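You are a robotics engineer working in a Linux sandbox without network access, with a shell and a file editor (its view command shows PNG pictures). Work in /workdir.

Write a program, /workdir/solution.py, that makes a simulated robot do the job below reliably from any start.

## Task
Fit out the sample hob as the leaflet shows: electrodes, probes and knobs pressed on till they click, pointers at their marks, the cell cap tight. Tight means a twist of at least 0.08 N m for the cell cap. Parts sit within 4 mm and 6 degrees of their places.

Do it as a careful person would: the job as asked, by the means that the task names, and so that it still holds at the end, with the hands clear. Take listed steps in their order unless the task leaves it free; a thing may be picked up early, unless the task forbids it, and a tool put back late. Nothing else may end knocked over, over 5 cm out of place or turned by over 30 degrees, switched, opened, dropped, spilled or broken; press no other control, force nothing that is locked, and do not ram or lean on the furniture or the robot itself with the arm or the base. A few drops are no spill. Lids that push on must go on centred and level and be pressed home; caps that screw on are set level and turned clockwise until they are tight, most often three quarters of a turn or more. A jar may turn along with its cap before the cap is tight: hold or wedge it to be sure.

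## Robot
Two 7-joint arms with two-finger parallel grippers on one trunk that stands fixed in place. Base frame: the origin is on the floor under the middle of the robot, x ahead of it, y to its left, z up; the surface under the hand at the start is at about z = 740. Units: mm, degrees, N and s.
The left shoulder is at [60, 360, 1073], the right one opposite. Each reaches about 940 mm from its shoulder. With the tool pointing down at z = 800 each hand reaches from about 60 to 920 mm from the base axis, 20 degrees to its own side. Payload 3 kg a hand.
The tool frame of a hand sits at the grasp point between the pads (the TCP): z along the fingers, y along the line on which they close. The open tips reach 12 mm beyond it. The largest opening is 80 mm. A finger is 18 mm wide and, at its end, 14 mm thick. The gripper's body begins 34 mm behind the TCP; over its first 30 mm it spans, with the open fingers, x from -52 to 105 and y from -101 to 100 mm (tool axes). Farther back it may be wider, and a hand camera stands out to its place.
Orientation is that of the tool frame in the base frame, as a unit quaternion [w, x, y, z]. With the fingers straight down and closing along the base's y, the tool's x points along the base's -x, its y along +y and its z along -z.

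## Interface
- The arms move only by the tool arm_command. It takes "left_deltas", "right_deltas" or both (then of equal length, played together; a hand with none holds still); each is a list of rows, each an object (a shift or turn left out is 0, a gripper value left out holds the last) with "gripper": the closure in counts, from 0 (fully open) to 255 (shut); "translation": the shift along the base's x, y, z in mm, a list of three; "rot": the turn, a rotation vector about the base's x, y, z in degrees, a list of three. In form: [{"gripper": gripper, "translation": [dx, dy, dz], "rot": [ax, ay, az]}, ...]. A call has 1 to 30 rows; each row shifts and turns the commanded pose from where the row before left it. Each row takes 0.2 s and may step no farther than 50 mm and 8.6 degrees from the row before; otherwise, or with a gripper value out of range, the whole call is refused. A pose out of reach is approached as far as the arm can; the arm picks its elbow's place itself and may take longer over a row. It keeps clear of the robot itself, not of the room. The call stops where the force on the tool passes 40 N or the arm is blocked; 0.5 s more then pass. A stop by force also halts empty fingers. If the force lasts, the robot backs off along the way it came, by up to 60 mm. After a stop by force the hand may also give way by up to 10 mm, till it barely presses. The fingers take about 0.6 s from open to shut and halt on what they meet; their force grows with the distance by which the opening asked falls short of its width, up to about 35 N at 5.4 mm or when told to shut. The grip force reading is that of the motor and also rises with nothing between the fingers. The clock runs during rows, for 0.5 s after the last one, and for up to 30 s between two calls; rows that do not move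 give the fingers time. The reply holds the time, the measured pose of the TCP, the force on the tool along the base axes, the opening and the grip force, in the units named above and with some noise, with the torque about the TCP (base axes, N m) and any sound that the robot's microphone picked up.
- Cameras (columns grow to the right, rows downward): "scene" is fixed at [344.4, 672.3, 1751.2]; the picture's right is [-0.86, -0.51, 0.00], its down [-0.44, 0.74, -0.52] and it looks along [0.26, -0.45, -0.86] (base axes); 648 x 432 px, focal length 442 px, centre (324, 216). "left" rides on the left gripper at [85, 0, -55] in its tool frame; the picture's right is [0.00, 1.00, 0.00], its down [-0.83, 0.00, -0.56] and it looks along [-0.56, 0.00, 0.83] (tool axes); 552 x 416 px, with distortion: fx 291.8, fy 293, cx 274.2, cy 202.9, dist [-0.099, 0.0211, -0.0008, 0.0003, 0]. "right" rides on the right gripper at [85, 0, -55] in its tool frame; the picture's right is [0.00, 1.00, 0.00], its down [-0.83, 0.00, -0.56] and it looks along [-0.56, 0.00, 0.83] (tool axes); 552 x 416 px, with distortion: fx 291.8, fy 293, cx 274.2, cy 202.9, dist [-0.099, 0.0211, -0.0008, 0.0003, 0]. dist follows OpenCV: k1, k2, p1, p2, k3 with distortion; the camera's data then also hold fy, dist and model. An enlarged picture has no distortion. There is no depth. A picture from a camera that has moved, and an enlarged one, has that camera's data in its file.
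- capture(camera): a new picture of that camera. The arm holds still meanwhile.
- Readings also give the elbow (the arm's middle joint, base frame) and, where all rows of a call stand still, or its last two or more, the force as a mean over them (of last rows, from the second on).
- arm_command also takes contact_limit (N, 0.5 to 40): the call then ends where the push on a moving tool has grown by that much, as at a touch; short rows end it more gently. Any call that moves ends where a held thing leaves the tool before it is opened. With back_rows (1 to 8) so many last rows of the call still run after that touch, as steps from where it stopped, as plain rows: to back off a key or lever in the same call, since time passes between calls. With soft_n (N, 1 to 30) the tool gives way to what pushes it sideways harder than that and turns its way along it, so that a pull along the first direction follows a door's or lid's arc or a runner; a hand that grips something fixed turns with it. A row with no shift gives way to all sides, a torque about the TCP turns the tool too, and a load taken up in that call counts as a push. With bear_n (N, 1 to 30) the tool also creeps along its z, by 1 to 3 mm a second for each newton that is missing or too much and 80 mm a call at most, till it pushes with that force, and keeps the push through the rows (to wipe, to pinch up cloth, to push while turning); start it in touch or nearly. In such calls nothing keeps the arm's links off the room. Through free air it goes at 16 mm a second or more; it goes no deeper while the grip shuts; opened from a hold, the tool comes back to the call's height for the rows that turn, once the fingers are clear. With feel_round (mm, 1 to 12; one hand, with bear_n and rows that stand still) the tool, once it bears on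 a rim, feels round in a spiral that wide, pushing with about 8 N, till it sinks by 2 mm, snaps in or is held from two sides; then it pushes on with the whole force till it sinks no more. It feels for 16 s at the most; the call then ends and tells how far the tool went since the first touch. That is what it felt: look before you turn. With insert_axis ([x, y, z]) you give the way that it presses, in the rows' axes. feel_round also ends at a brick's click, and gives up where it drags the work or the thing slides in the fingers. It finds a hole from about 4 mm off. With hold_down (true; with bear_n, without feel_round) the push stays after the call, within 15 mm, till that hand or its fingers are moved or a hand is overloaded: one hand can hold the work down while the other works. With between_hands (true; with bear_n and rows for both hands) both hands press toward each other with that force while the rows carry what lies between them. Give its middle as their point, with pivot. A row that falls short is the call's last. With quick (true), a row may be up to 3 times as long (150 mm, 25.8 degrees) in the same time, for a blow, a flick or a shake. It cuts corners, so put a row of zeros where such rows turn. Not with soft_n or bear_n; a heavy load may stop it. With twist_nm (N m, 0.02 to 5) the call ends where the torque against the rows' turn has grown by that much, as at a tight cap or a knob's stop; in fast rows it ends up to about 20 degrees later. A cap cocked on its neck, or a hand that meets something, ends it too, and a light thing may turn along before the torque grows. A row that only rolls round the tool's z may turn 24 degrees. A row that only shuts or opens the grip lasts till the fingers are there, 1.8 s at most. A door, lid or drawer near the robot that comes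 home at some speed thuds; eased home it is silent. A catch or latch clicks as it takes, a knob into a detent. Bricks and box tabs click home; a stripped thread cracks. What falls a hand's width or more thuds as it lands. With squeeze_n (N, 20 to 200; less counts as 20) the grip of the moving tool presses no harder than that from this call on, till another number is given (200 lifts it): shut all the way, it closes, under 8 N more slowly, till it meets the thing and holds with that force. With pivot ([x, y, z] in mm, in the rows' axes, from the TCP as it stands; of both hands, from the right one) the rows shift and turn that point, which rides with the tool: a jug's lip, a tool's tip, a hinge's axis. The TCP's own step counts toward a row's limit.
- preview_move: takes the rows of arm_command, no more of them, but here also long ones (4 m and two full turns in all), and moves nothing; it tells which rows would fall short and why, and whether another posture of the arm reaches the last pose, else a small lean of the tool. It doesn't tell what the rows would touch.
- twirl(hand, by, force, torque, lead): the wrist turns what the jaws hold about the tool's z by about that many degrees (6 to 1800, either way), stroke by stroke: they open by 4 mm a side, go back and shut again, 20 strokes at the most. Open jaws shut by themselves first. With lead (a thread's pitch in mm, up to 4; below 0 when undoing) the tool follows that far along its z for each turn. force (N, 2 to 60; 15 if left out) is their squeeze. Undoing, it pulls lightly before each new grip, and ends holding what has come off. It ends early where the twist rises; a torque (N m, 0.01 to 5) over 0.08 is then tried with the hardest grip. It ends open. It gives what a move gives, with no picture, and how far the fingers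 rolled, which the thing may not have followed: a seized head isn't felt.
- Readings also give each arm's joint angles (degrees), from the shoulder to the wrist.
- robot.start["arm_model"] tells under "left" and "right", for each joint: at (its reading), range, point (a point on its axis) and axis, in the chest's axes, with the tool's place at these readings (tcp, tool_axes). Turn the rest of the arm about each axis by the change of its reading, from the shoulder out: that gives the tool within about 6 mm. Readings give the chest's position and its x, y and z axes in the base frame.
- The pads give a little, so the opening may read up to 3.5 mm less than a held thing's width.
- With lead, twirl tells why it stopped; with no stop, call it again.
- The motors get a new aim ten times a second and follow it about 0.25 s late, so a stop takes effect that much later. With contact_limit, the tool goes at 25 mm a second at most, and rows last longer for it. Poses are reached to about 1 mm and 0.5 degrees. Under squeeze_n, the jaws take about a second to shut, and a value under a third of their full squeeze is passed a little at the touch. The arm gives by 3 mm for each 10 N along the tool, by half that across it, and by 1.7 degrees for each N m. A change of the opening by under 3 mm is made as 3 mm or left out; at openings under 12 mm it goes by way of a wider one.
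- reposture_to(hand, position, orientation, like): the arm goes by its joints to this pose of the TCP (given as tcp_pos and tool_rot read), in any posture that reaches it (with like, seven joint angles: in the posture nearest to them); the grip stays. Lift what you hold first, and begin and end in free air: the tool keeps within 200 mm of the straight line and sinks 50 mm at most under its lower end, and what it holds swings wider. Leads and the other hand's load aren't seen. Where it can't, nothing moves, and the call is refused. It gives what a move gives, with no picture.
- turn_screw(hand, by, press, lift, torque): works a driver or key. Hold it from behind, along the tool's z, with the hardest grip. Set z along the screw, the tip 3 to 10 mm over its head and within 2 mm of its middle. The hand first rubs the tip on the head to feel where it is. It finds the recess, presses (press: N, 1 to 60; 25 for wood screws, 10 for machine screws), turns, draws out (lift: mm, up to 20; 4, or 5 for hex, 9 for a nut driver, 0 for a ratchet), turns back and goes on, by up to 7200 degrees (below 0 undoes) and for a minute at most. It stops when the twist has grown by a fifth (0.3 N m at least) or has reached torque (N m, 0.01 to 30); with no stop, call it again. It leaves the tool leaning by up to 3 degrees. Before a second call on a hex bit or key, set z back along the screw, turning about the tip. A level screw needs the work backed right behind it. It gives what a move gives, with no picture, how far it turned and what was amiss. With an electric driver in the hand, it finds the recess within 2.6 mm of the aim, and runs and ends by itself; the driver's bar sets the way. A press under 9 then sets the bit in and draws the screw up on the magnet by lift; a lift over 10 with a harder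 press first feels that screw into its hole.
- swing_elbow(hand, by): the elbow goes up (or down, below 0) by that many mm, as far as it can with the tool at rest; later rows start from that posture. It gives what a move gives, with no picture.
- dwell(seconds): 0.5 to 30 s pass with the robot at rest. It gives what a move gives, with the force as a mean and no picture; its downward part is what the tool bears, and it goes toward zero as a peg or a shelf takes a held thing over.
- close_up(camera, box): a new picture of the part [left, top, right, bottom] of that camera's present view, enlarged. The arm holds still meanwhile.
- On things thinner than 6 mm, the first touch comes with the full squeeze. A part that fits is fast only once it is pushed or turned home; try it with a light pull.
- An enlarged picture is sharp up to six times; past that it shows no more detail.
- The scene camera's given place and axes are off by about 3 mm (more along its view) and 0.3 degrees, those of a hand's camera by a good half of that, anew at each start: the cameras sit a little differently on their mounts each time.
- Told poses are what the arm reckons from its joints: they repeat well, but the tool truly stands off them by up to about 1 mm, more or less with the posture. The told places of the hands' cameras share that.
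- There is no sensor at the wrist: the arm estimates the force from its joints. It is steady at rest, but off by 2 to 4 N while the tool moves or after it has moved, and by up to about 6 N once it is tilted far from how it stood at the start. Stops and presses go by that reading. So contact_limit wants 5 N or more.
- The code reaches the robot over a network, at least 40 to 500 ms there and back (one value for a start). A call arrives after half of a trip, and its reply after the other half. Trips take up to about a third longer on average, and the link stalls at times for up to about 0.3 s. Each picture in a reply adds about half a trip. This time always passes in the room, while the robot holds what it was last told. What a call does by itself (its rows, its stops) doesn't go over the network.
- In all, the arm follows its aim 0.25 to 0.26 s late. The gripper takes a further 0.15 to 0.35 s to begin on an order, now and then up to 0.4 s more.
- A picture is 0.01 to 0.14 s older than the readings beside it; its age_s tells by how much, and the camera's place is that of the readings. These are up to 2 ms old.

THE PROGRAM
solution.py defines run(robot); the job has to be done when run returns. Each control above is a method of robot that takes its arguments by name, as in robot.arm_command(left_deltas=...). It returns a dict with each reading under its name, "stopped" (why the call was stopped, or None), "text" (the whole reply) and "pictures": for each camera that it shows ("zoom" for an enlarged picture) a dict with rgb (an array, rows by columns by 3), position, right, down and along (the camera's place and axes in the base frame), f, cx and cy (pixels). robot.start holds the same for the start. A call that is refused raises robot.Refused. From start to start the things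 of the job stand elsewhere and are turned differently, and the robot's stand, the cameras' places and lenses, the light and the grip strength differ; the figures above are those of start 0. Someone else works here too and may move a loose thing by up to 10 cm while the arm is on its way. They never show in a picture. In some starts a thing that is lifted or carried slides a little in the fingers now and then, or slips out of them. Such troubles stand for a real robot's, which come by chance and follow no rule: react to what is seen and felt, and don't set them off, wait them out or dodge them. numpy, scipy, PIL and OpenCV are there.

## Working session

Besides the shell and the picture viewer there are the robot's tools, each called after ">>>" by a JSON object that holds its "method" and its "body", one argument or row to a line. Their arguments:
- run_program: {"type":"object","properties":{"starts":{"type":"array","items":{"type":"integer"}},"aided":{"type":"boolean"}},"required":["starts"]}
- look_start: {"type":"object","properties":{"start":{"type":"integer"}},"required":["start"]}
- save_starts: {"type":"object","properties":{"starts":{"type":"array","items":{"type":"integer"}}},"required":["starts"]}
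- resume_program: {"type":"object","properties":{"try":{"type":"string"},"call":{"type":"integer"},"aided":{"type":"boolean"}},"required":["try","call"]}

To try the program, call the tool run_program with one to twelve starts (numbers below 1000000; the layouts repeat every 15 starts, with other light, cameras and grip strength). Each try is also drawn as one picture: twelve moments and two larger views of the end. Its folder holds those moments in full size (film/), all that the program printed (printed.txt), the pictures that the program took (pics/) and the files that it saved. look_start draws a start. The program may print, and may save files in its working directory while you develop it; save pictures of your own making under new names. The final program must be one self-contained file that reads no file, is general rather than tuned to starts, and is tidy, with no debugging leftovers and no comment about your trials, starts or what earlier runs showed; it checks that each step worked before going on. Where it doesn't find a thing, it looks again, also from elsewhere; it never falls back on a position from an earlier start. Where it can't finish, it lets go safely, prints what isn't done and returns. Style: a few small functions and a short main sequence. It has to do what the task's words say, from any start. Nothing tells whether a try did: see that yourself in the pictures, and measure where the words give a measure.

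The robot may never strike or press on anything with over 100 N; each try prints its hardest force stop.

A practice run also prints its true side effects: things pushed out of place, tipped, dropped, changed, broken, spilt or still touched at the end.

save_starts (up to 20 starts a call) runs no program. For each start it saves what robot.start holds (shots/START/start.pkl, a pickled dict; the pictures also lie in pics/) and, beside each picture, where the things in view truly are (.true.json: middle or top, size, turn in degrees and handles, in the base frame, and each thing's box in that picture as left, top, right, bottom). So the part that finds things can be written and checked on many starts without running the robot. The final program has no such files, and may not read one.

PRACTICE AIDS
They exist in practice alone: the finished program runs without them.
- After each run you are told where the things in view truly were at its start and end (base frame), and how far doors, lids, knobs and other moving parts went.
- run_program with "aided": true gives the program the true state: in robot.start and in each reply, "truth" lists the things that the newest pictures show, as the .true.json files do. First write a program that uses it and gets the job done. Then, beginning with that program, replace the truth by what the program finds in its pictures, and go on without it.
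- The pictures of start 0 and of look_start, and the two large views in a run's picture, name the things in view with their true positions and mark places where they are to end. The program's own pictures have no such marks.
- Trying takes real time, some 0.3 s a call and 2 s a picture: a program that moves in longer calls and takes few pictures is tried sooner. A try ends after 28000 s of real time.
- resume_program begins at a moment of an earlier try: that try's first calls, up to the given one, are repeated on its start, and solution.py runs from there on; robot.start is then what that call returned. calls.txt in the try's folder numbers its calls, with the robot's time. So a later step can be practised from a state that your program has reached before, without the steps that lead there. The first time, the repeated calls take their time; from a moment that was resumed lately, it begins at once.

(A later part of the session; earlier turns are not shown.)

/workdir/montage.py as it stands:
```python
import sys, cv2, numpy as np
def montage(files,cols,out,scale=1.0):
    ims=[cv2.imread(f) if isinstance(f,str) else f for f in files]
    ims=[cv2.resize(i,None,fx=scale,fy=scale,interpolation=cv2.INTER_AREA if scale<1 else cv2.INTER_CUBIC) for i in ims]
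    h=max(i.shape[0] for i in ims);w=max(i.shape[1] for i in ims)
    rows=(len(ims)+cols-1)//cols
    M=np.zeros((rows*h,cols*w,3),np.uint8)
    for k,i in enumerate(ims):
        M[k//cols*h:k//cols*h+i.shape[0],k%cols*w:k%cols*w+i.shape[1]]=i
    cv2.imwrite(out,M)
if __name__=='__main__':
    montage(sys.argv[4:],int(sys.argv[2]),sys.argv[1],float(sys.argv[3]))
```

>>> {"method": "run_program", "body": {
  "starts": [1,3,7,13],
  "aided": true
}}

```text
start 1: the program ran to its end; ended at 48 s after 23 calls; force stops 0; side effects: none; picture: runs/010_start1/film.png
truly, at the start (base frame, mm): drip pan middle [632.0, 445.0, 747.0], turned -93.0 degrees; burner crown middle [844.0, 590.0, 753.0], turned -70.0 degrees; flame ring middle [707.0, 625.0, 746.0], turned -88.0 degrees; centre cap middle [576.0, 262.0, 748.0], turned -59.0 degrees; pan support middle [830.0, 435.0, 769.0], turned -90.0 degrees; knob seal middle [610.0, 593.0, 743.0], turned -99.0 degrees; drip pan middle [679.0, -258.0, 747.0], turned -89.0 degrees; burner crown middle [846.0, -406.0, 753.0], turned -54.0 degrees; flame ring middle [688.0, -402.0, 746.0], turned -81.0 degrees; centre cap middle [568.0, -64.0, 748.0], turned -69.0 degrees; pan support middle [858.0, -228.0, 769.0], turned -100.0 degrees; knob seal middle [593.0, -411.0, 743.0], turned -96.0 degrees; igniter cell middle [588.0, 100.0, 769.0], turned -90.0 degrees; burner electrode middle [588.0, 195.0, 767.0], turned -90.0 degrees; flame probe middle [588.0, 150.0, 767.0], turned -90.0 degrees; pointer knob middle [569.0, 327.0, 751.0], turned -99.0 degrees
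truly, at the end (base frame, mm): drip pan middle [632.0, 445.0, 747.0], turned -93.0 degrees; burner crown middle [844.0, 590.0, 753.0], turned -70.0 degrees; flame ring middle [707.0, 625.0, 746.0], turned -88.0 degrees; centre cap middle [576.0, 262.0, 748.0], turned -59.0 degrees; pan support middle [830.0, 435.0, 769.0], turned -90.0 degrees; knob seal middle [610.0, 593.0, 743.0], turned -99.0 degrees; drip pan middle [679.0, -258.0, 747.0], turned -89.0 degrees; burner crown middle [846.0, -406.0, 753.0], turned -54.0 degrees; flame ring middle [688.0, -402.0, 746.0], turned -81.0 degrees; centre cap middle [568.0, -64.0, 748.0], turned -69.0 degrees; pan support middle [858.0, -228.0, 769.0], turned -100.0 degrees; knob seal middle [593.0, -411.0, 743.0], turned -96.0 degrees; igniter cell middle [588.0, 100.0, 769.0], turned -90.0 degrees; burner electrode middle [588.0, 195.0, 767.0], turned -90.0 degrees; flame probe middle [588.0, 150.0, 767.0], turned -90.0 degrees; pointer knob middle [569.0, 327.0, 751.0], turned -99.0 degrees
begin 1798289719.9271278
move 8.4 5.7
pic 2.866041660308838
move 3.1 3.3999999999999995
move 5.4 4.1
move 4.4 4.100000000000001
move 2.8 2.599999999999998
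move 7.2 30.2
pic 2.8959453105926514
move 4.0 3.099999999999998
pic 2.0519187450408936
move 3.6 3.0
move 5.1 4.100000000000001
move 4.5 4.100000000000001
move 3.2 2.3999999999999986
end 1798289802.8072085

start 3: the program ran to its end; ended at 40 s after 23 calls; force stops 0; side effects: none; picture: runs/010_start3/film.png
truly, at the start (base frame, mm): drip pan middle [623.0, 443.0, 747.0], turned -100.0 degrees; burner crown middle [902.0, 621.0, 753.0], turned -60.0 degrees; flame ring middle [689.0, 623.0, 746.0], turned -82.0 degrees; centre cap middle [599.0, 277.0, 748.0], turned -100.0 degrees; pan support middle [821.0, 427.0, 769.0], turned -89.0 degrees; knob seal middle [569.0, 588.0, 743.0], turned -78.0 degrees; drip pan middle [624.0, -245.0, 747.0], turned -100.0 degrees; burner crown middle [874.0, -424.0, 753.0], turned -78.0 degrees; flame ring middle [704.0, -410.0, 746.0], turned -109.0 degrees; centre cap middle [602.0, -60.0, 748.0], turned -72.0 degrees; pan support middle [845.0, -232.0, 769.0], turned -91.0 degrees; knob seal middle [587.0, -375.0, 743.0], turned -54.0 degrees; igniter cell middle [588.0, 100.0, 769.0], turned -90.0 degrees; burner electrode middle [588.0, 195.0, 767.0], turned -90.0 degrees; flame probe middle [588.0, 150.0, 767.0], turned -90.0 degrees; pointer knob middle [595.0, 328.0, 751.0], turned -90.0 degrees
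truly, at the end (base frame, mm): drip pan middle [623.0, 443.0, 747.0], turned -100.0 degrees; burner crown middle [902.0, 621.0, 753.0], turned -60.0 degrees; flame ring middle [689.0, 623.0, 746.0], turned -82.0 degrees; centre cap middle [599.0, 277.0, 748.0], turned -100.0 degrees; pan support middle [821.0, 427.0, 769.0], turned -89.0 degrees; knob seal middle [569.0, 588.0, 743.0], turned -78.0 degrees; drip pan middle [624.0, -245.0, 747.0], turned -100.0 degrees; burner crown middle [874.0, -424.0, 753.0], turned -78.0 degrees; flame ring middle [704.0, -410.0, 746.0], turned -109.0 degrees; centre cap middle [602.0, -60.0, 748.0], turned -72.0 degrees; pan support middle [845.0, -232.0, 769.0], turned -91.0 degrees; knob seal middle [587.0, -375.0, 743.0], turned -54.0 degrees; igniter cell middle [588.0, 100.0, 769.0], turned -90.0 degrees; burner electrode middle [588.0, 195.0, 767.0], turned -90.0 degrees; flame probe middle [588.0, 150.0, 767.0], turned -90.0 degrees; pointer knob middle [595.0, 328.0, 751.0], turned -90.0 degrees
begin 1798289726.845186
move 7.3 5.6
pic 3.332322120666504
move 3.6 2.8000000000000007
move 4.0 3.5
move 4.7 3.5999999999999996
move 2.5 1.8999999999999986
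move 6.2 26.2
pic 2.642467975616455
move 3.1 2.6000000000000014
pic 1.900679111480713
move 3.0 2.3999999999999986
move 4.5 3.599999999999998
move 4.8 3.5
move 2.2 1.8000000000000043
end 1798289800.5573516

start 7: the program ran to its end; ended at 44 s after 23 calls; force stops 0; side effects: none; picture: runs/010_start7/film.png
truly, at the start (base frame, mm): drip pan middle [615.0, 436.0, 747.0], turned -90.0 degrees; burner crown middle [850.0, 614.0, 753.0], turned -57.0 degrees; flame ring middle [707.0, 597.0, 746.0], turned -91.0 degrees; centre cap middle [607.0, 266.0, 748.0], turned -61.0 degrees; pan support middle [817.0, 440.0, 769.0], turned -89.0 degrees; knob seal middle [562.0, 569.0, 743.0], turned -95.0 degrees; drip pan middle [653.0, -255.0, 747.0], turned -87.0 degrees; burner crown middle [918.0, -399.0, 753.0], turned -64.0 degrees; flame ring middle [700.0, -421.0, 746.0], turned -104.0 degrees; centre cap middle [575.0, -76.0, 748.0], turned -99.0 degrees; pan support middle [835.0, -232.0, 769.0], turned -92.0 degrees; knob seal middle [582.0, -401.0, 743.0], turned -78.0 degrees; igniter cell middle [588.0, 100.0, 769.0], turned -90.0 degrees; burner electrode middle [588.0, 195.0, 767.0], turned -90.0 degrees; flame probe middle [588.0, 150.0, 767.0], turned -90.0 degrees; pointer knob middle [603.0, 325.0, 751.0], turned -79.0 degrees
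truly, at the end (base frame, mm): drip pan middle [615.0, 436.0, 747.0], turned -90.0 degrees; burner crown middle [850.0, 614.0, 753.0], turned -57.0 degrees; flame ring middle [707.0, 597.0, 746.0], turned -91.0 degrees; centre cap middle [607.0, 266.0, 748.0], turned -61.0 degrees; pan support middle [817.0, 440.0, 769.0], turned -89.0 degrees; knob seal middle [562.0, 569.0, 743.0], turned -95.0 degrees; drip pan middle [653.0, -255.0, 747.0], turned -87.0 degrees; burner crown middle [918.0, -399.0, 753.0], turned -64.0 degrees; flame ring middle [700.0, -421.0, 746.0], turned -104.0 degrees; centre cap middle [575.0, -76.0, 748.0], turned -99.0 degrees; pan support middle [835.0, -232.0, 769.0], turned -92.0 degrees; knob seal middle [582.0, -401.0, 743.0], turned -78.0 degrees; igniter cell middle [588.0, 100.0, 769.0], turned -90.0 degrees; burner electrode middle [588.0, 195.0, 767.0], turned -90.0 degrees; flame probe middle [588.0, 150.0, 767.0], turned -90.0 degrees; pointer knob middle [603.0, 325.0, 751.0], turned -79.0 degrees
begin 1798289719.913811
move 8.8 5.7
pic 2.877432107925415
move 5.0 2.999999999999999
move 5.9 3.9000000000000004
move 5.3 3.799999999999999
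move 2.5 2.3000000000000007
move 7.7 27.9
pic 2.947767734527588
move 3.9 2.900000000000002
pic 2.2876060009002686
move 3.6 2.6999999999999993
move 4.5 3.8999999999999986
move 5.4 3.8000000000000043
move 2.9 2.0999999999999943
end 1798289804.6403203

start 13: the program ran to its end; ended at 43 s after 23 calls; force stops 0; side effects: none; picture: runs/010_start13/film.png
truly, at the start (base frame, mm): drip pan middle [645.0, 430.0, 747.0], turned -90.0 degrees; burner crown middle [871.0, 607.0, 753.0], turned -93.0 degrees; flame ring middle [695.0, 577.0, 746.0], turned -86.0 degrees; centre cap middle [604.0, 261.0, 748.0], turned -91.0 degrees; pan support middle [817.0, 428.0, 769.0], turned -95.0 degrees; knob seal middle [582.0, 565.0, 743.0], turned -71.0 degrees; drip pan middle [677.0, -235.0, 747.0], turned -90.0 degrees; burner crown middle [851.0, -417.0, 753.0], turned -74.0 degrees; flame ring middle [707.0, -381.0, 746.0], turned -84.0 degrees; centre cap middle [587.0, -70.0, 748.0], turned -101.0 degrees; pan support middle [868.0, -240.0, 769.0], turned -87.0 degrees; knob seal middle [563.0, -404.0, 743.0], turned -94.0 degrees; igniter cell middle [588.0, 100.0, 769.0], turned -90.0 degrees; burner electrode middle [588.0, 195.0, 767.0], turned -90.0 degrees; flame probe middle [588.0, 150.0, 767.0], turned -90.0 degrees; pointer knob middle [612.0, 310.0, 751.0], turned -90.0 degrees
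truly, at the end (base frame, mm): drip pan middle [645.0, 430.0, 747.0], turned -90.0 degrees; burner crown middle [871.0, 607.0, 753.0], turned -93.0 degrees; flame ring middle [695.0, 577.0, 746.0], turned -86.0 degrees; centre cap middle [604.0, 261.0, 748.0], turned -91.0 degrees; pan support middle [817.0, 428.0, 769.0], turned -95.0 degrees; knob seal middle [582.0, 565.0, 743.0], turned -71.0 degrees; drip pan middle [677.0, -235.0, 747.0], turned -90.0 degrees; burner crown middle [851.0, -417.0, 753.0], turned -74.0 degrees; flame ring middle [707.0, -381.0, 746.0], turned -84.0 degrees; centre cap middle [587.0, -70.0, 748.0], turned -101.0 degrees; pan support middle [868.0, -240.0, 769.0], turned -87.0 degrees; knob seal middle [563.0, -404.0, 743.0], turned -94.0 degrees; igniter cell middle [588.0, 100.0, 769.0], turned -90.0 degrees; burner electrode middle [588.0, 195.0, 767.0], turned -90.0 degrees; flame probe middle [588.0, 150.0, 767.0], turned -90.0 degrees; pointer knob middle [612.0, 310.0, 751.0], turned -90.0 degrees
begin 1798289721.6786344
move 7.5 5.6
pic 2.5797536373138428
move 4.8 3.0
move 5.8 3.8000000000000007
move 5.3 3.799999999999999
move 2.6 2.1999999999999993
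move 8.2 28.1
pic 3.0110795497894287
move 4.2 2.799999999999997
pic 2.0653905868530273
move 2.8 2.6000000000000014
move 4.9 3.700000000000003
move 4.1 3.799999999999997
move 2.3 2.0
end 1798289802.1016781
```

```bash
cd /workdir; ls runs; grep -h -E 'begin|end' runs/01[0-3]*/printed.txt; python3 - <<'E'
import cv2,glob
from montage import montage
fs=[f for d in sorted(glob.glob('runs/01[0-3]*')) for f in sorted(glob.glob(d+'/pics/*.png'))[3:] ]
n=len(fs)//4
montage([cv2.imread(fs[j*n+i]) for j in range(4) for i in (0,2,4,5,6)],5,'m.png',0.7)
E
```

```text
002_start0
003_start0
004_start0
005_start0
006_start0
007_start0
008_start0
009_start0
010_start1
010_start13
010_start3
010_start7
begin 1798289719.9271278
end 1798289802.8072085
begin 1798289721.6786344
end 1798289802.1016781
begin 1798289726.845186
end 1798289800.5573516
begin 1798289719.913811
end 1798289804.6403203
```

View /workdir/m.png

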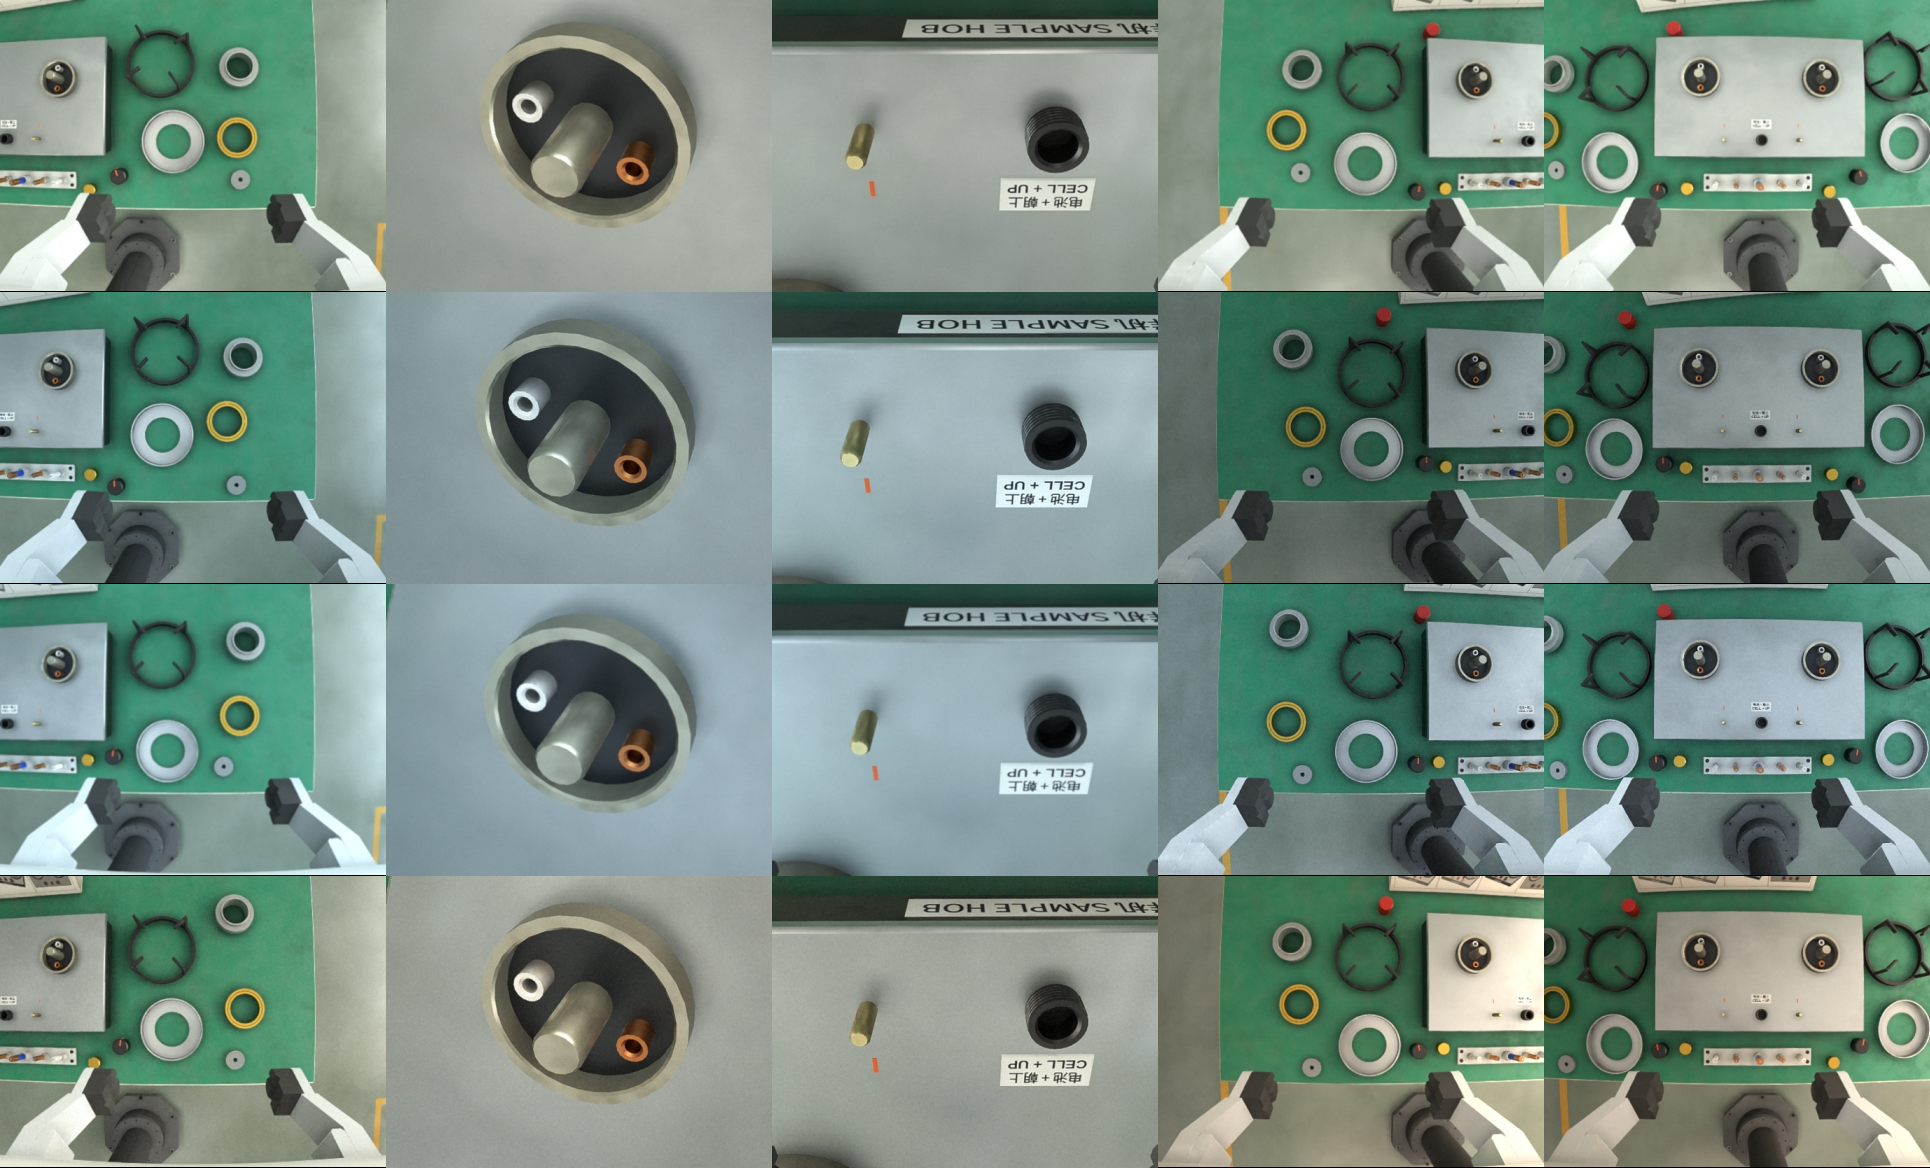

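```bash
cd /workdir && ls && cat lib1.py && cat meas.py && cat montage.py
```

```text
lib0.py
lib1.py
m.png
m1.py
m2.png
m2.py
m3.png
m3.py
m4.py
m5.py
meas.py
montage.py
opt.py
pics
runs
shots
solution.py
start0
tab.py
import numpy as np, pickle, cv2, re
from scipy.spatial.transform import Rotation as Rot
np.set_printoptions(suppress=True,precision=1,linewidth=200)
DOWN=Rot.from_quat([0,1,0,0])
CAM_AT=np.array([85,0,-55.]);CAM_AX=np.array([[0,1,0],[-.827,0,-.562],[-.562,0,.827]])
def rot_of(p): return Rot.from_rotvec([p[5],-p[4],0],degrees=True)*Rot.from_euler('z',p[3],degrees=True)*DOWN
def pose(P,az=0,th=0,spin=0,off=(0,0,0)):
    p=np.r_[P,az+spin,th*np.cos(np.radians(az)),th*np.sin(np.radians(az))].astype(float)
    p[:3]-=rot_of(p).apply(off);return p
def up(p,h): return p+[0,0,h,0,0,0]
class Arm:
    def __init__(s,robot,side):
        s.r=robot;s.side=side;s.last=robot.start;s.cmd=np.zeros(6);s.cmd=s.meas();s.far=-180 if side=='left' else 180
    def __getitem__(s,k): return np.array(s.last[s.side+'_'+k],float)
    def meas(s):
        w,x,y,z=s['tool_rot'];R=Rot.from_quat([x,y,z,w]);a=R.apply([0,0,1]);h=np.hypot(*a[:2])
        lean=a[:2]*np.degrees(np.arctan2(h,-a[2]))/max(h,1e-9)
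        yaw=(rot_of(np.r_[0,0,0,0,lean]).inv()*R).as_rotvec(degrees=True)[2]*-1
        return np.r_[s['tcp_pos'],s.cmd[3]+(yaw-s.cmd[3]+180)%360-180,lean]
    def rows(s,rows,**k):
        s.last=s.r.arm_command(**{s.side+'_deltas':rows},**k);s.note();return s.last
    def note(s):
        for l in s.last['text'].split('\n'):
            if not re.match(r'(time_s|left_|right_|chest|left joints|right joints)',l): print('   !',l[:260])
    def go(s,p,step=40,rest=0,**k):
        n=int(max(1,np.ceil(np.linalg.norm((p-s.cmd)[:3])/step),np.ceil(np.linalg.norm((p-s.cmd)[3:])/8)))
        W=np.linspace(s.cmd,p,n+1)
        rows=[{'translation':(b-a)[:3].tolist(),'rot':(rot_of(b)*rot_of(a).inv()).as_rotvec(degrees=True).tolist()} for a,b in zip(W,W[1:])]+[{}]*rest
        s.cmd=np.array(p,float)
        for i in range(0,len(rows),30):
            r=s.rows(rows[i:i+30],**k)
            if r['stopped']: s.cmd=s.meas();break
        return r
    def jaw(s,w,**k):
        s.rows([{'gripper':int(round(255*(1-w/80)))}],**k);print('   opening',s['opening'],s['gripper_force'])
    def say(s,t=''): print(t,s.meas(),'F',s['wrist_force'],'T',np.round(s['torque']*100),'op',s['opening'],'t',s.last['time_s'])
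    def zoom(s,P,size,tag):
        m=s.meas();R=rot_of(m);c=m[:3]+R.apply(CAM_AT)
        q=CAM_AX@R.inv().apply(np.array(P,float)-c);k=s.r.start['pictures'][s.side]
        u=k['cx']+k['f']*q[0]/q[2];v=k['cy']+k['f']*q[1]/q[2];h=min(208,k['f']*size/q[2]/2);w=h*552/416
        u=np.clip(u,w,552-w);v=np.clip(v,h,416-h)
        r=s.r.close_up(camera=s.side,box=[max(0,u-w),max(0,v-h),min(552,u+w),min(416,v+h)])
        pickle.dump(dict(r['pictures']['zoom'],pose=m,opening=s['opening'],P=P),open(tag+'.pkl','wb'));return r
def carry(a,tag,src,dst,open_w,z_travel=900,rel=None,press=None,size=60,pre=12):
    print('==',tag)
    a.go(np.r_[a.cmd[:2],max(z_travel,a.cmd[2]),a.cmd[3:]]);a.go(np.r_[src[:2],z_travel,src[3:]]);a.jaw(open_w)
    a.go(up(src,25));a.go(src,contact_limit=6,step=10);a.say('at pick')
    a.jaw(0);a.say('shut')
    a.go(up(a.cmd,20),step=10);a.go(np.r_[src[:2],z_travel,src[3:]],rest=2);a.say('lifted')
    a.zoom(a.cmd[:3]+rot_of(a.cmd).apply([0,0,12]),size,tag+'_held')
    if dst is None: return
    a.go(np.r_[dst[:2],z_travel,dst[3:]]);a.go(up(dst,pre+15),rest=2);a.say('over')
    a.zoom(a.cmd[:3]+rot_of(a.cmd).apply([0,0,20]),size,tag+'_over')
    a.go(up(dst,-3),contact_limit=6,step=10);a.say('touch');print('   want',dst)
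    if press:
        a.go(up(a.cmd,-14),contact_limit=press,step=2);a.say('pressed')
    a.jaw(rel or open_w);a.go(up(a.cmd,30),step=10);a.go(up(a.cmd,40),rest=2)
    a.zoom(dst[:3]-[0,0,15],size*1.8,tag+'_done')
import numpy as np, cv2, pickle
from scipy.spatial.transform import Rotation as Rot
from scipy.optimize import least_squares
from scipy.ndimage import map_coordinates
class View:
    def __init__(s,pic,mount=np.zeros(6)):
        s.pic=pic; s.img=np.asarray(pic['rgb'],np.float32)
        U,_,Vt=np.linalg.svd(np.array([pic['right'],pic['down'],pic['along']],float)); s.R0=U@Vt
        s.c0=np.array(pic['position'],float); s.f=np.array([pic['f'],pic.get('fy',pic['f'])]); s.pp=np.array([pic['cx'],pic['cy']])
        s.dist=np.array(pic.get('dist',[0]*5),float); s.set(mount)
        s.sm=cv2.GaussianBlur(s.img,(0,0),1.0)
    def set(s,m):
        s.R=Rot.from_rotvec(np.radians(m[3:])).as_matrix()@s.R0; s.c=s.c0+s.R0.T@m[:3]; return s
    def project(s,P):
        q=(np.asarray(P,float)-s.c)@s.R.T; x=q[...,0]/q[...,2];y=q[...,1]/q[...,2]
        k1,k2,p1,p2,k3=s.dist; r2=x*x+y*y; g=1+r2*(k1+r2*(k2+r2*k3))
        return np.stack([x*g+2*p1*x*y+p2*(r2+2*x*x),y*g+p1*(r2+2*y*y)+2*p2*x*y],-1)*s.f+s.pp-HALF
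    def ray(s,uv):
        K=np.array([[s.f[0],0,s.pp[0]-HALF],[0,s.f[1],s.pp[1]-HALF],[0,0,1]])
        q=cv2.undistortPoints(np.array(uv,float).reshape(-1,1,2),K,s.dist).reshape(-1,2)
        return np.c_[q,np.ones(len(q))]@s.R
    def onz(s,uv,z):
        d=s.ray(uv); return s.c+d*((z-s.c[2])/d[:,2:3])
    def ortho(s,c,half,res):
        hx,hy=np.broadcast_to(half,2)
        X,Y=np.meshgrid(c[0]-np.arange(-hx,hx+1e-6,res),c[1]-np.arange(-hy,hy+1e-6,res),indexing='ij')
        uv=s.project(np.stack([X,Y,np.full_like(X,c[2])],-1)).astype(np.float32)
        return cv2.remap(s.img,uv[...,0],uv[...,1],cv2.INTER_LINEAR)
HALF=0.5
def load(tag,run,m=np.zeros(6)): return View(pickle.load(open(f'runs/{run}/{tag}.pkl','rb')),m)
def tri(views,uvs):
    A=0;b=0
    for v,uv in zip(views,uvs):
        d=v.ray([uv])[0];d/=np.linalg.norm(d);M=np.eye(3)-np.outer(d,d);A=A+M;b=b+M@v.c
    return np.linalg.solve(A,b)
def circ(c,r,a):
    return np.asarray(c,float)+r*np.stack([np.cos(a),np.sin(a),0*a],-1)
def angles(v,c,side,n=72):
    a0=np.arctan2(v.c[1]-c[1],v.c[0]-c[0])
    if side=='all': return np.linspace(0,2*np.pi,n,endpoint=False)
    if side=='near': return a0+np.linspace(-1.2,1.2,n//2)
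    if side=='far': return a0+np.pi+np.linspace(-1.2,1.2,n//2)
    if side=='farw': return a0+np.pi+np.linspace(-1.7,1.7,n//2)
def edges(v,c,r,a,wmm):
    uv=v.project(circ(c,r,a)); t=v.project(circ(c,r,a+1e-3))-uv; t/=np.linalg.norm(t,axis=1)[:,None]; n=t[:,::-1]*[1,-1]
    w=max(2,wmm*v.f[0]/np.linalg.norm(v.c-c)); o=np.arange(-w,w+.01,.25)
    g=uv[:,None]+o[None,:,None]*n[:,None]
    pr=np.stack([map_coordinates(v.sm[...,k],[g[...,1],g[...,0]],order=1,mode='nearest') for k in range(3)],-1)
    d=np.linalg.norm(np.gradient(pr,axis=1),axis=2)*4; k=d.argmax(1); st=d.max(1)
    ok=(k>0)&(k<len(o)-1)&(st>2.5)&(uv.min(1)>3)&(uv[:,0]<v.img.shape[1]-3)&(uv[:,1]<v.img.shape[0]-3)
    return a[ok],(uv+o[k][:,None]*n)[ok],n[ok]
def fit(views,model,p0,ws=(1.2,.8,.5,.5),mount=None,fitmount=False,prior=None):
    """model(p)-> list of (centre,r,side)"""
    p=np.array(p0,float); m=np.zeros(6) if mount is None else mount.copy()
    for w in ws:
        E=[]
        for v in views:
            v.set(m)
            for i,(c,r,side) in enumerate(model(p)):
                E.append((v,i)+edges(v,np.array(c),r,angles(v,c,side),w))
        def res(x):
            mm=x[len(p):] if fitmount else m
            for v in views: v.set(mm)
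            M=model(x[:len(p)])
            out=[((v.project(circ(M[i][0],M[i][1],a))-e)*n).sum(1) for v,i,a,e,n in E]
            if fitmount: out.append(mm/[2,2,2,.2,.2,.2]*2)
            out.append((x[:len(p)]-p0)*.02)
            return np.concatenate(out)
        r=least_squares(res,np.r_[p,m] if fitmount else p,loss='cauchy',f_scale=.7)
        p=r.x[:len(p)]
        if fitmount: m=r.x[len(p):]
    for v in views: v.set(m)
    print('median res',np.median(abs(r.fun)).round(2),len(r.fun))
    return p,m
def draw(v,circles,scale=2):
    im=cv2.resize(v.img[...,::-1].astype(np.uint8),None,fx=scale,fy=scale,interpolation=cv2.INTER_CUBIC)
    for c,r,side in circles:
        for u in (v.project(circ(c,r,angles(v,c,side,120)))+.5)*scale-.5:
            cv2.circle(im,(int(round(u[0])),int(round(u[1]))),1,(0,0,255),-1)
    return im[::-1,::-1]
import sys, cv2, numpy as np
def montage(files,cols,out,scale=1.0):
    ims=[cv2.imread(f) if isinstance(f,str) else f for f in files]
    ims=[cv2.resize(i,None,fx=scale,fy=scale,interpolation=cv2.INTER_AREA if scale<1 else cv2.INTER_CUBIC) for i in ims]
    h=max(i.shape[0] for i in ims);w=max(i.shape[1] for i in ims)
    rows=(len(ims)+cols-1)//cols
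    M=np.zeros((rows*h,cols*w,3),np.uint8)
    for k,i in enumerate(ims):
        M[k//cols*h:k//cols*h+i.shape[0],k%cols*w:k%cols*w+i.shape[1]]=i
    cv2.imwrite(out,M)
if __name__=='__main__':
    montage(sys.argv[4:],int(sys.argv[2]),sys.argv[1],float(sys.argv[3]))
```

```bash
cd /workdir && cat opt.py && cat solution.py && ls runs && ls runs/009_start0 runs/010_start1
```

```text
import numpy as np,sys
from scipy.spatial.transform import Rotation as Rot
from scipy.optimize import minimize
DOWN=Rot.from_quat([0,1,0,0])
def boxpts(x,y,z,step=6):
    ax=[np.linspace(a,b,max(2,int((b-a)/step)+1)) for a,b in(x,y,z)]
    G=np.stack(np.meshgrid(*ax,indexing='ij'),-1).reshape(-1,3)
    on=((G==G.min(0))|(G==G.max(0))).sum(1)>=2
    return G[on]
def hand(op=80):
    c=Rot.from_euler('y',-34,degrees=True).apply(boxpts((-13,13),(-13,13),(-13,13)))+[92,0,-66]
    P=[boxpts((-18,18),(-100,100),(-40,-34)),boxpts((-21,21),(-102,102),(-100,-40)),boxpts((-53,-30),(-17,17),(-82,-44)),c]
    for s in(1,-1):
        P+=[boxpts((-9,9),sorted((s*op/2,s*(op/2+14))),(-5,12.5),4),boxpts((-10.5,10.5),sorted((s*(op/2+10),s*(op/2+26))),(-34,-22))]
    return np.vstack(P)
H=hand()
def sd(P,lo,hi):
    q=np.maximum(lo-P,P-hi);return np.linalg.norm(np.maximum(q,0),axis=1)+np.minimum(q.max(1),0)
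def wrist(T,z):
    d=T-207*z-[60,360,1073];a=d@z;return np.hypot(a,np.sqrt(d@d-a*a)-88)
def tilt(th,psi,phi): return Rot.from_euler('ZYZ',[phi,-th,psi-phi],degrees=True)*DOWN
def solve(cy,margin=2,elev=12,tries=40,wmax=716,sup=False,seed=0):
    rng=np.random.default_rng(seed);best=[]
    def geo(v):
        R=tilt(*v[:3]);T=v[3:6];M=R.as_matrix()
        s=-1 if M[1,1]>0 else 1     # finger on the -y side
        Q=T+M@[v[6],s*40,v[7]];n=-s*M[:,1];nh=n[:2]/np.linalg.norm(n[:2])
        return M,T,Q,n,Q[:2]+16*nh
    def cons(v):
        M,T,Q,n,c=geo(v);P=T+H@M.T
        out=[sd(P,[650,-115,700],[900,315,798]).min()-margin,P[:,2].min()-742,wmax-wrist(T,M[:,2]),763-Q[2],(np.sin(np.radians(elev))-abs(n[2]))*50,
          (985+(P[:,2]-740)*.35-P[:,0]).min()]
        if sup: out.append(sd(P,[750,360,700],[885,490,798]).min()-margin)
        return np.array(out)
    for k in range(tries):
        v0=np.r_[rng.uniform(5,35),rng.uniform(-270,90),rng.uniform(-60,60),900,cy+20,775,0,8]
        r=minimize(lambda v:-geo(v)[4][0],v0,method='SLSQP',bounds=[(0,70),(-300,120),(-120,120),(800,980),(200,500),(745,800),(-7,7),(-3,11)],
          constraints=[{'type':'ineq','fun':cons},{'type':'eq','fun':lambda v:geo(v)[4][1]-cy}],options=dict(maxiter=150,eps=1e-3))
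        if cons(r.x).min()>-.3 and abs(geo(r.x)[4][1]-cy)<.5: best.append((-r.fun,r.x.round(1),geo(r.x)[3].round(2)))
    best.sort(key=lambda b:-b[0]);return best
if __name__=='__main__':
  np.set_printoptions(suppress=True,linewidth=200)
  for cy in (285,300,315,340):
    for el in (10,30):
        b=solve(cy,elev=el,tries=20)
        print(cy,el);[print('  ',round(x[0],1),x[1],x[2]) for x in b[:7:3]]
import numpy as np, pickle, cv2, re
from scipy.spatial.transform import Rotation as Rot
np.set_printoptions(suppress=True,precision=1,linewidth=200)
DOWN=Rot.from_quat([0,1,0,0])
CAM_AT=np.array([85,0,-55.]);CAM_AX=np.array([[0,1,0],[-.827,0,-.562],[-.562,0,.827]])
def rot_of(p): return Rot.from_rotvec([p[5],-p[4],0],degrees=True)*Rot.from_euler('z',p[3],degrees=True)*DOWN
def pose(P,az=0,th=0,spin=0,off=(0,0,0)):
    p=np.r_[P,az+spin,th*np.cos(np.radians(az)),th*np.sin(np.radians(az))].astype(float)
    p[:3]-=rot_of(p).apply(off);return p
def up(p,h): return p+[0,0,h,0,0,0]
class Arm:
    def __init__(s,robot,side):
        s.r=robot;s.side=side;s.last=robot.start;s.cmd=np.zeros(6);s.cmd=s.meas();s.far=-180 if side=='left' else 180
    def __getitem__(s,k): return np.array(s.last[s.side+'_'+k],float)
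    def meas(s):
        w,x,y,z=s['tool_rot'];R=Rot.from_quat([x,y,z,w]);a=R.apply([0,0,1]);h=np.hypot(*a[:2])
        lean=a[:2]*np.degrees(np.arctan2(h,-a[2]))/max(h,1e-9)
        yaw=(rot_of(np.r_[0,0,0,0,lean]).inv()*R).as_rotvec(degrees=True)[2]*-1
        return np.r_[s['tcp_pos'],s.cmd[3]+(yaw-s.cmd[3]+180)%360-180,lean]
    def rows(s,rows,**k):
        s.last=s.r.arm_command(**{s.side+'_deltas':rows},**k);s.note();return s.last
    def note(s):
        for l in s.last['text'].split('\n'):
            if not re.match(r'(time_s|left_|right_|chest|left joints|right joints)',l): print('   !',l[:260])
    def go(s,p,step=40,rest=0,**k):
        n=int(max(1,np.ceil(np.linalg.norm((p-s.cmd)[:3])/step),np.ceil(np.linalg.norm((p-s.cmd)[3:])/8)))
        W=np.linspace(s.cmd,p,n+1)
        rows=[{'translation':(b-a)[:3].tolist(),'rot':(rot_of(b)*rot_of(a).inv()).as_rotvec(degrees=True).tolist()} for a,b in zip(W,W[1:])]+[{}]*rest
        s.cmd=np.array(p,float)
        for i in range(0,len(rows),30):
            r=s.rows(rows[i:i+30],**k)
            if r['stopped']: s.cmd=s.meas();break
        return r
    def jaw(s,w,**k):
        s.rows([{'gripper':int(round(255*(1-w/80)))}],**k);print('   opening',s['opening'],s['gripper_force'])
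    def say(s,t=''): print(t,s.meas(),'F',s['wrist_force'],'T',np.round(s['torque']*100),'op',s['opening'],'t',s.last['time_s'])
    def zoom(s,P,size,tag):
        m=s.meas();R=rot_of(m);c=m[:3]+R.apply(CAM_AT)
        q=CAM_AX@R.inv().apply(np.array(P,float)-c);k=s.r.start['pictures'][s.side]
        u=k['cx']+k['f']*q[0]/q[2];v=k['cy']+k['f']*q[1]/q[2];h=min(208,k['f']*size/q[2]/2);w=h*552/416
        u=np.clip(u,w,552-w);v=np.clip(v,h,416-h)
        r=s.r.close_up(camera=s.side,box=[max(0,u-w),max(0,v-h),min(552,u+w),min(416,v+h)])
        pickle.dump(dict(r['pictures']['zoom'],pose=m,opening=s['opening'],P=P),open(tag+'.pkl','wb'));return r
def carry(a,tag,src,dst,open_w,z_travel=900,rel=None,press=None,size=60,pre=12):
    print('==',tag)
    a.go(np.r_[a.cmd[:2],max(z_travel,a.cmd[2]),a.cmd[3:]]);a.go(np.r_[src[:2],z_travel,src[3:]]);a.jaw(open_w)
    a.go(up(src,25));a.go(src,contact_limit=6,step=10);a.say('at pick')
    a.jaw(0);a.say('shut')
    a.go(up(a.cmd,20),step=10);a.go(np.r_[src[:2],z_travel,src[3:]],rest=2);a.say('lifted')
    a.zoom(a.cmd[:3]+rot_of(a.cmd).apply([0,0,12]),size,tag+'_held')
    if dst is None: return
    a.go(np.r_[dst[:2],z_travel,dst[3:]]);a.go(up(dst,pre+15),rest=2);a.say('over')
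    a.zoom(a.cmd[:3]+rot_of(a.cmd).apply([0,0,20]),size,tag+'_over')
    a.go(up(dst,-3),contact_limit=6,step=10);a.say('touch');print('   want',dst)
    if press:
        a.go(up(a.cmd,-14),contact_limit=press,step=2);a.say('pressed')
    a.jaw(rel or open_w);a.go(up(a.cmd,30),step=10);a.go(up(a.cmd,40),rest=2)
    a.zoom(dst[:3]-[0,0,15],size*1.8,tag+'_done')
import time
def view(a,P,dist,az,th,spin):
    p=pose(P,az,th,spin,CAM_AT+dist*CAM_AX[2]);t=time.time();t0=a.last['time_s'];a.go(p,step=48,rest=2);print('move',round(time.time()-t,1),a.last['time_s']-t0)
def run(robot):
    print('begin',time.time())
    L=Arm(robot,'left');R=Arm(robot,'right')
    k=0
    for a,s,ys,b in ((R,-1,(-300,),[810,-22,810]),(L,1,(480,150),[810,222,810])):
        for y in ys:
            view(a,[680,y,740],470,0,34,a.far)
            t=time.time();pickle.dump(robot.capture(camera=a.side)['pictures'][a.side],open(f'survey{k}.pkl','wb'));k+=1;print('pic',time.time()-t)
        az=24 if s<0 else -10
        for i,(th,spin) in enumerate(((20,a.far),(20,a.far/2),(15,0))):
            view(a,b,190,az,th,spin);a.zoom(b,100,f'cal_{a.side}{i}')
        view(a,[685,100-s*-35,805],190,0,0,0);a.zoom([685,100+s*35,805],110,f'front_{a.side}')
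        view(a,[588,100+s*50,775],190,0,20,0) if 0 else None
        if s<0: a.go(pose([500,-450,1000]),step=48)
    print('end',time.time())
002_start0
003_start0
004_start0
005_start0
006_start0
007_start0
008_start0
009_start0
010_start1
010_start13
010_start3
010_start7
runs/009_start0:
calls.txt
cap_done.pkl
cap_held.pkl
cap_over.pkl
crown_done.pkl
crown_held.pkl
crown_over.pkl
elec_done.pkl
elec_held.pkl
elec_over.pkl
film
film.png
pan_done.pkl
pan_held.pkl
pan_over.pkl
pics
printed.txt
probe_done.pkl
probe_held.pkl
probe_over.pkl
ring_done.pkl
ring_held.pkl
ring_over.pkl
solution.py
sup_done.pkl
sup_held.pkl
sup_over.pkl

runs/010_start1:
cal_left0.pkl
cal_left1.pkl
cal_left2.pkl
cal_right0.pkl
cal_right1.pkl
cal_right2.pkl
calls.txt
film
film.png
front_left.pkl
front_right.pkl
pics
printed.txt
solution.py
survey0.pkl
survey1.pkl
survey2.pkl
```

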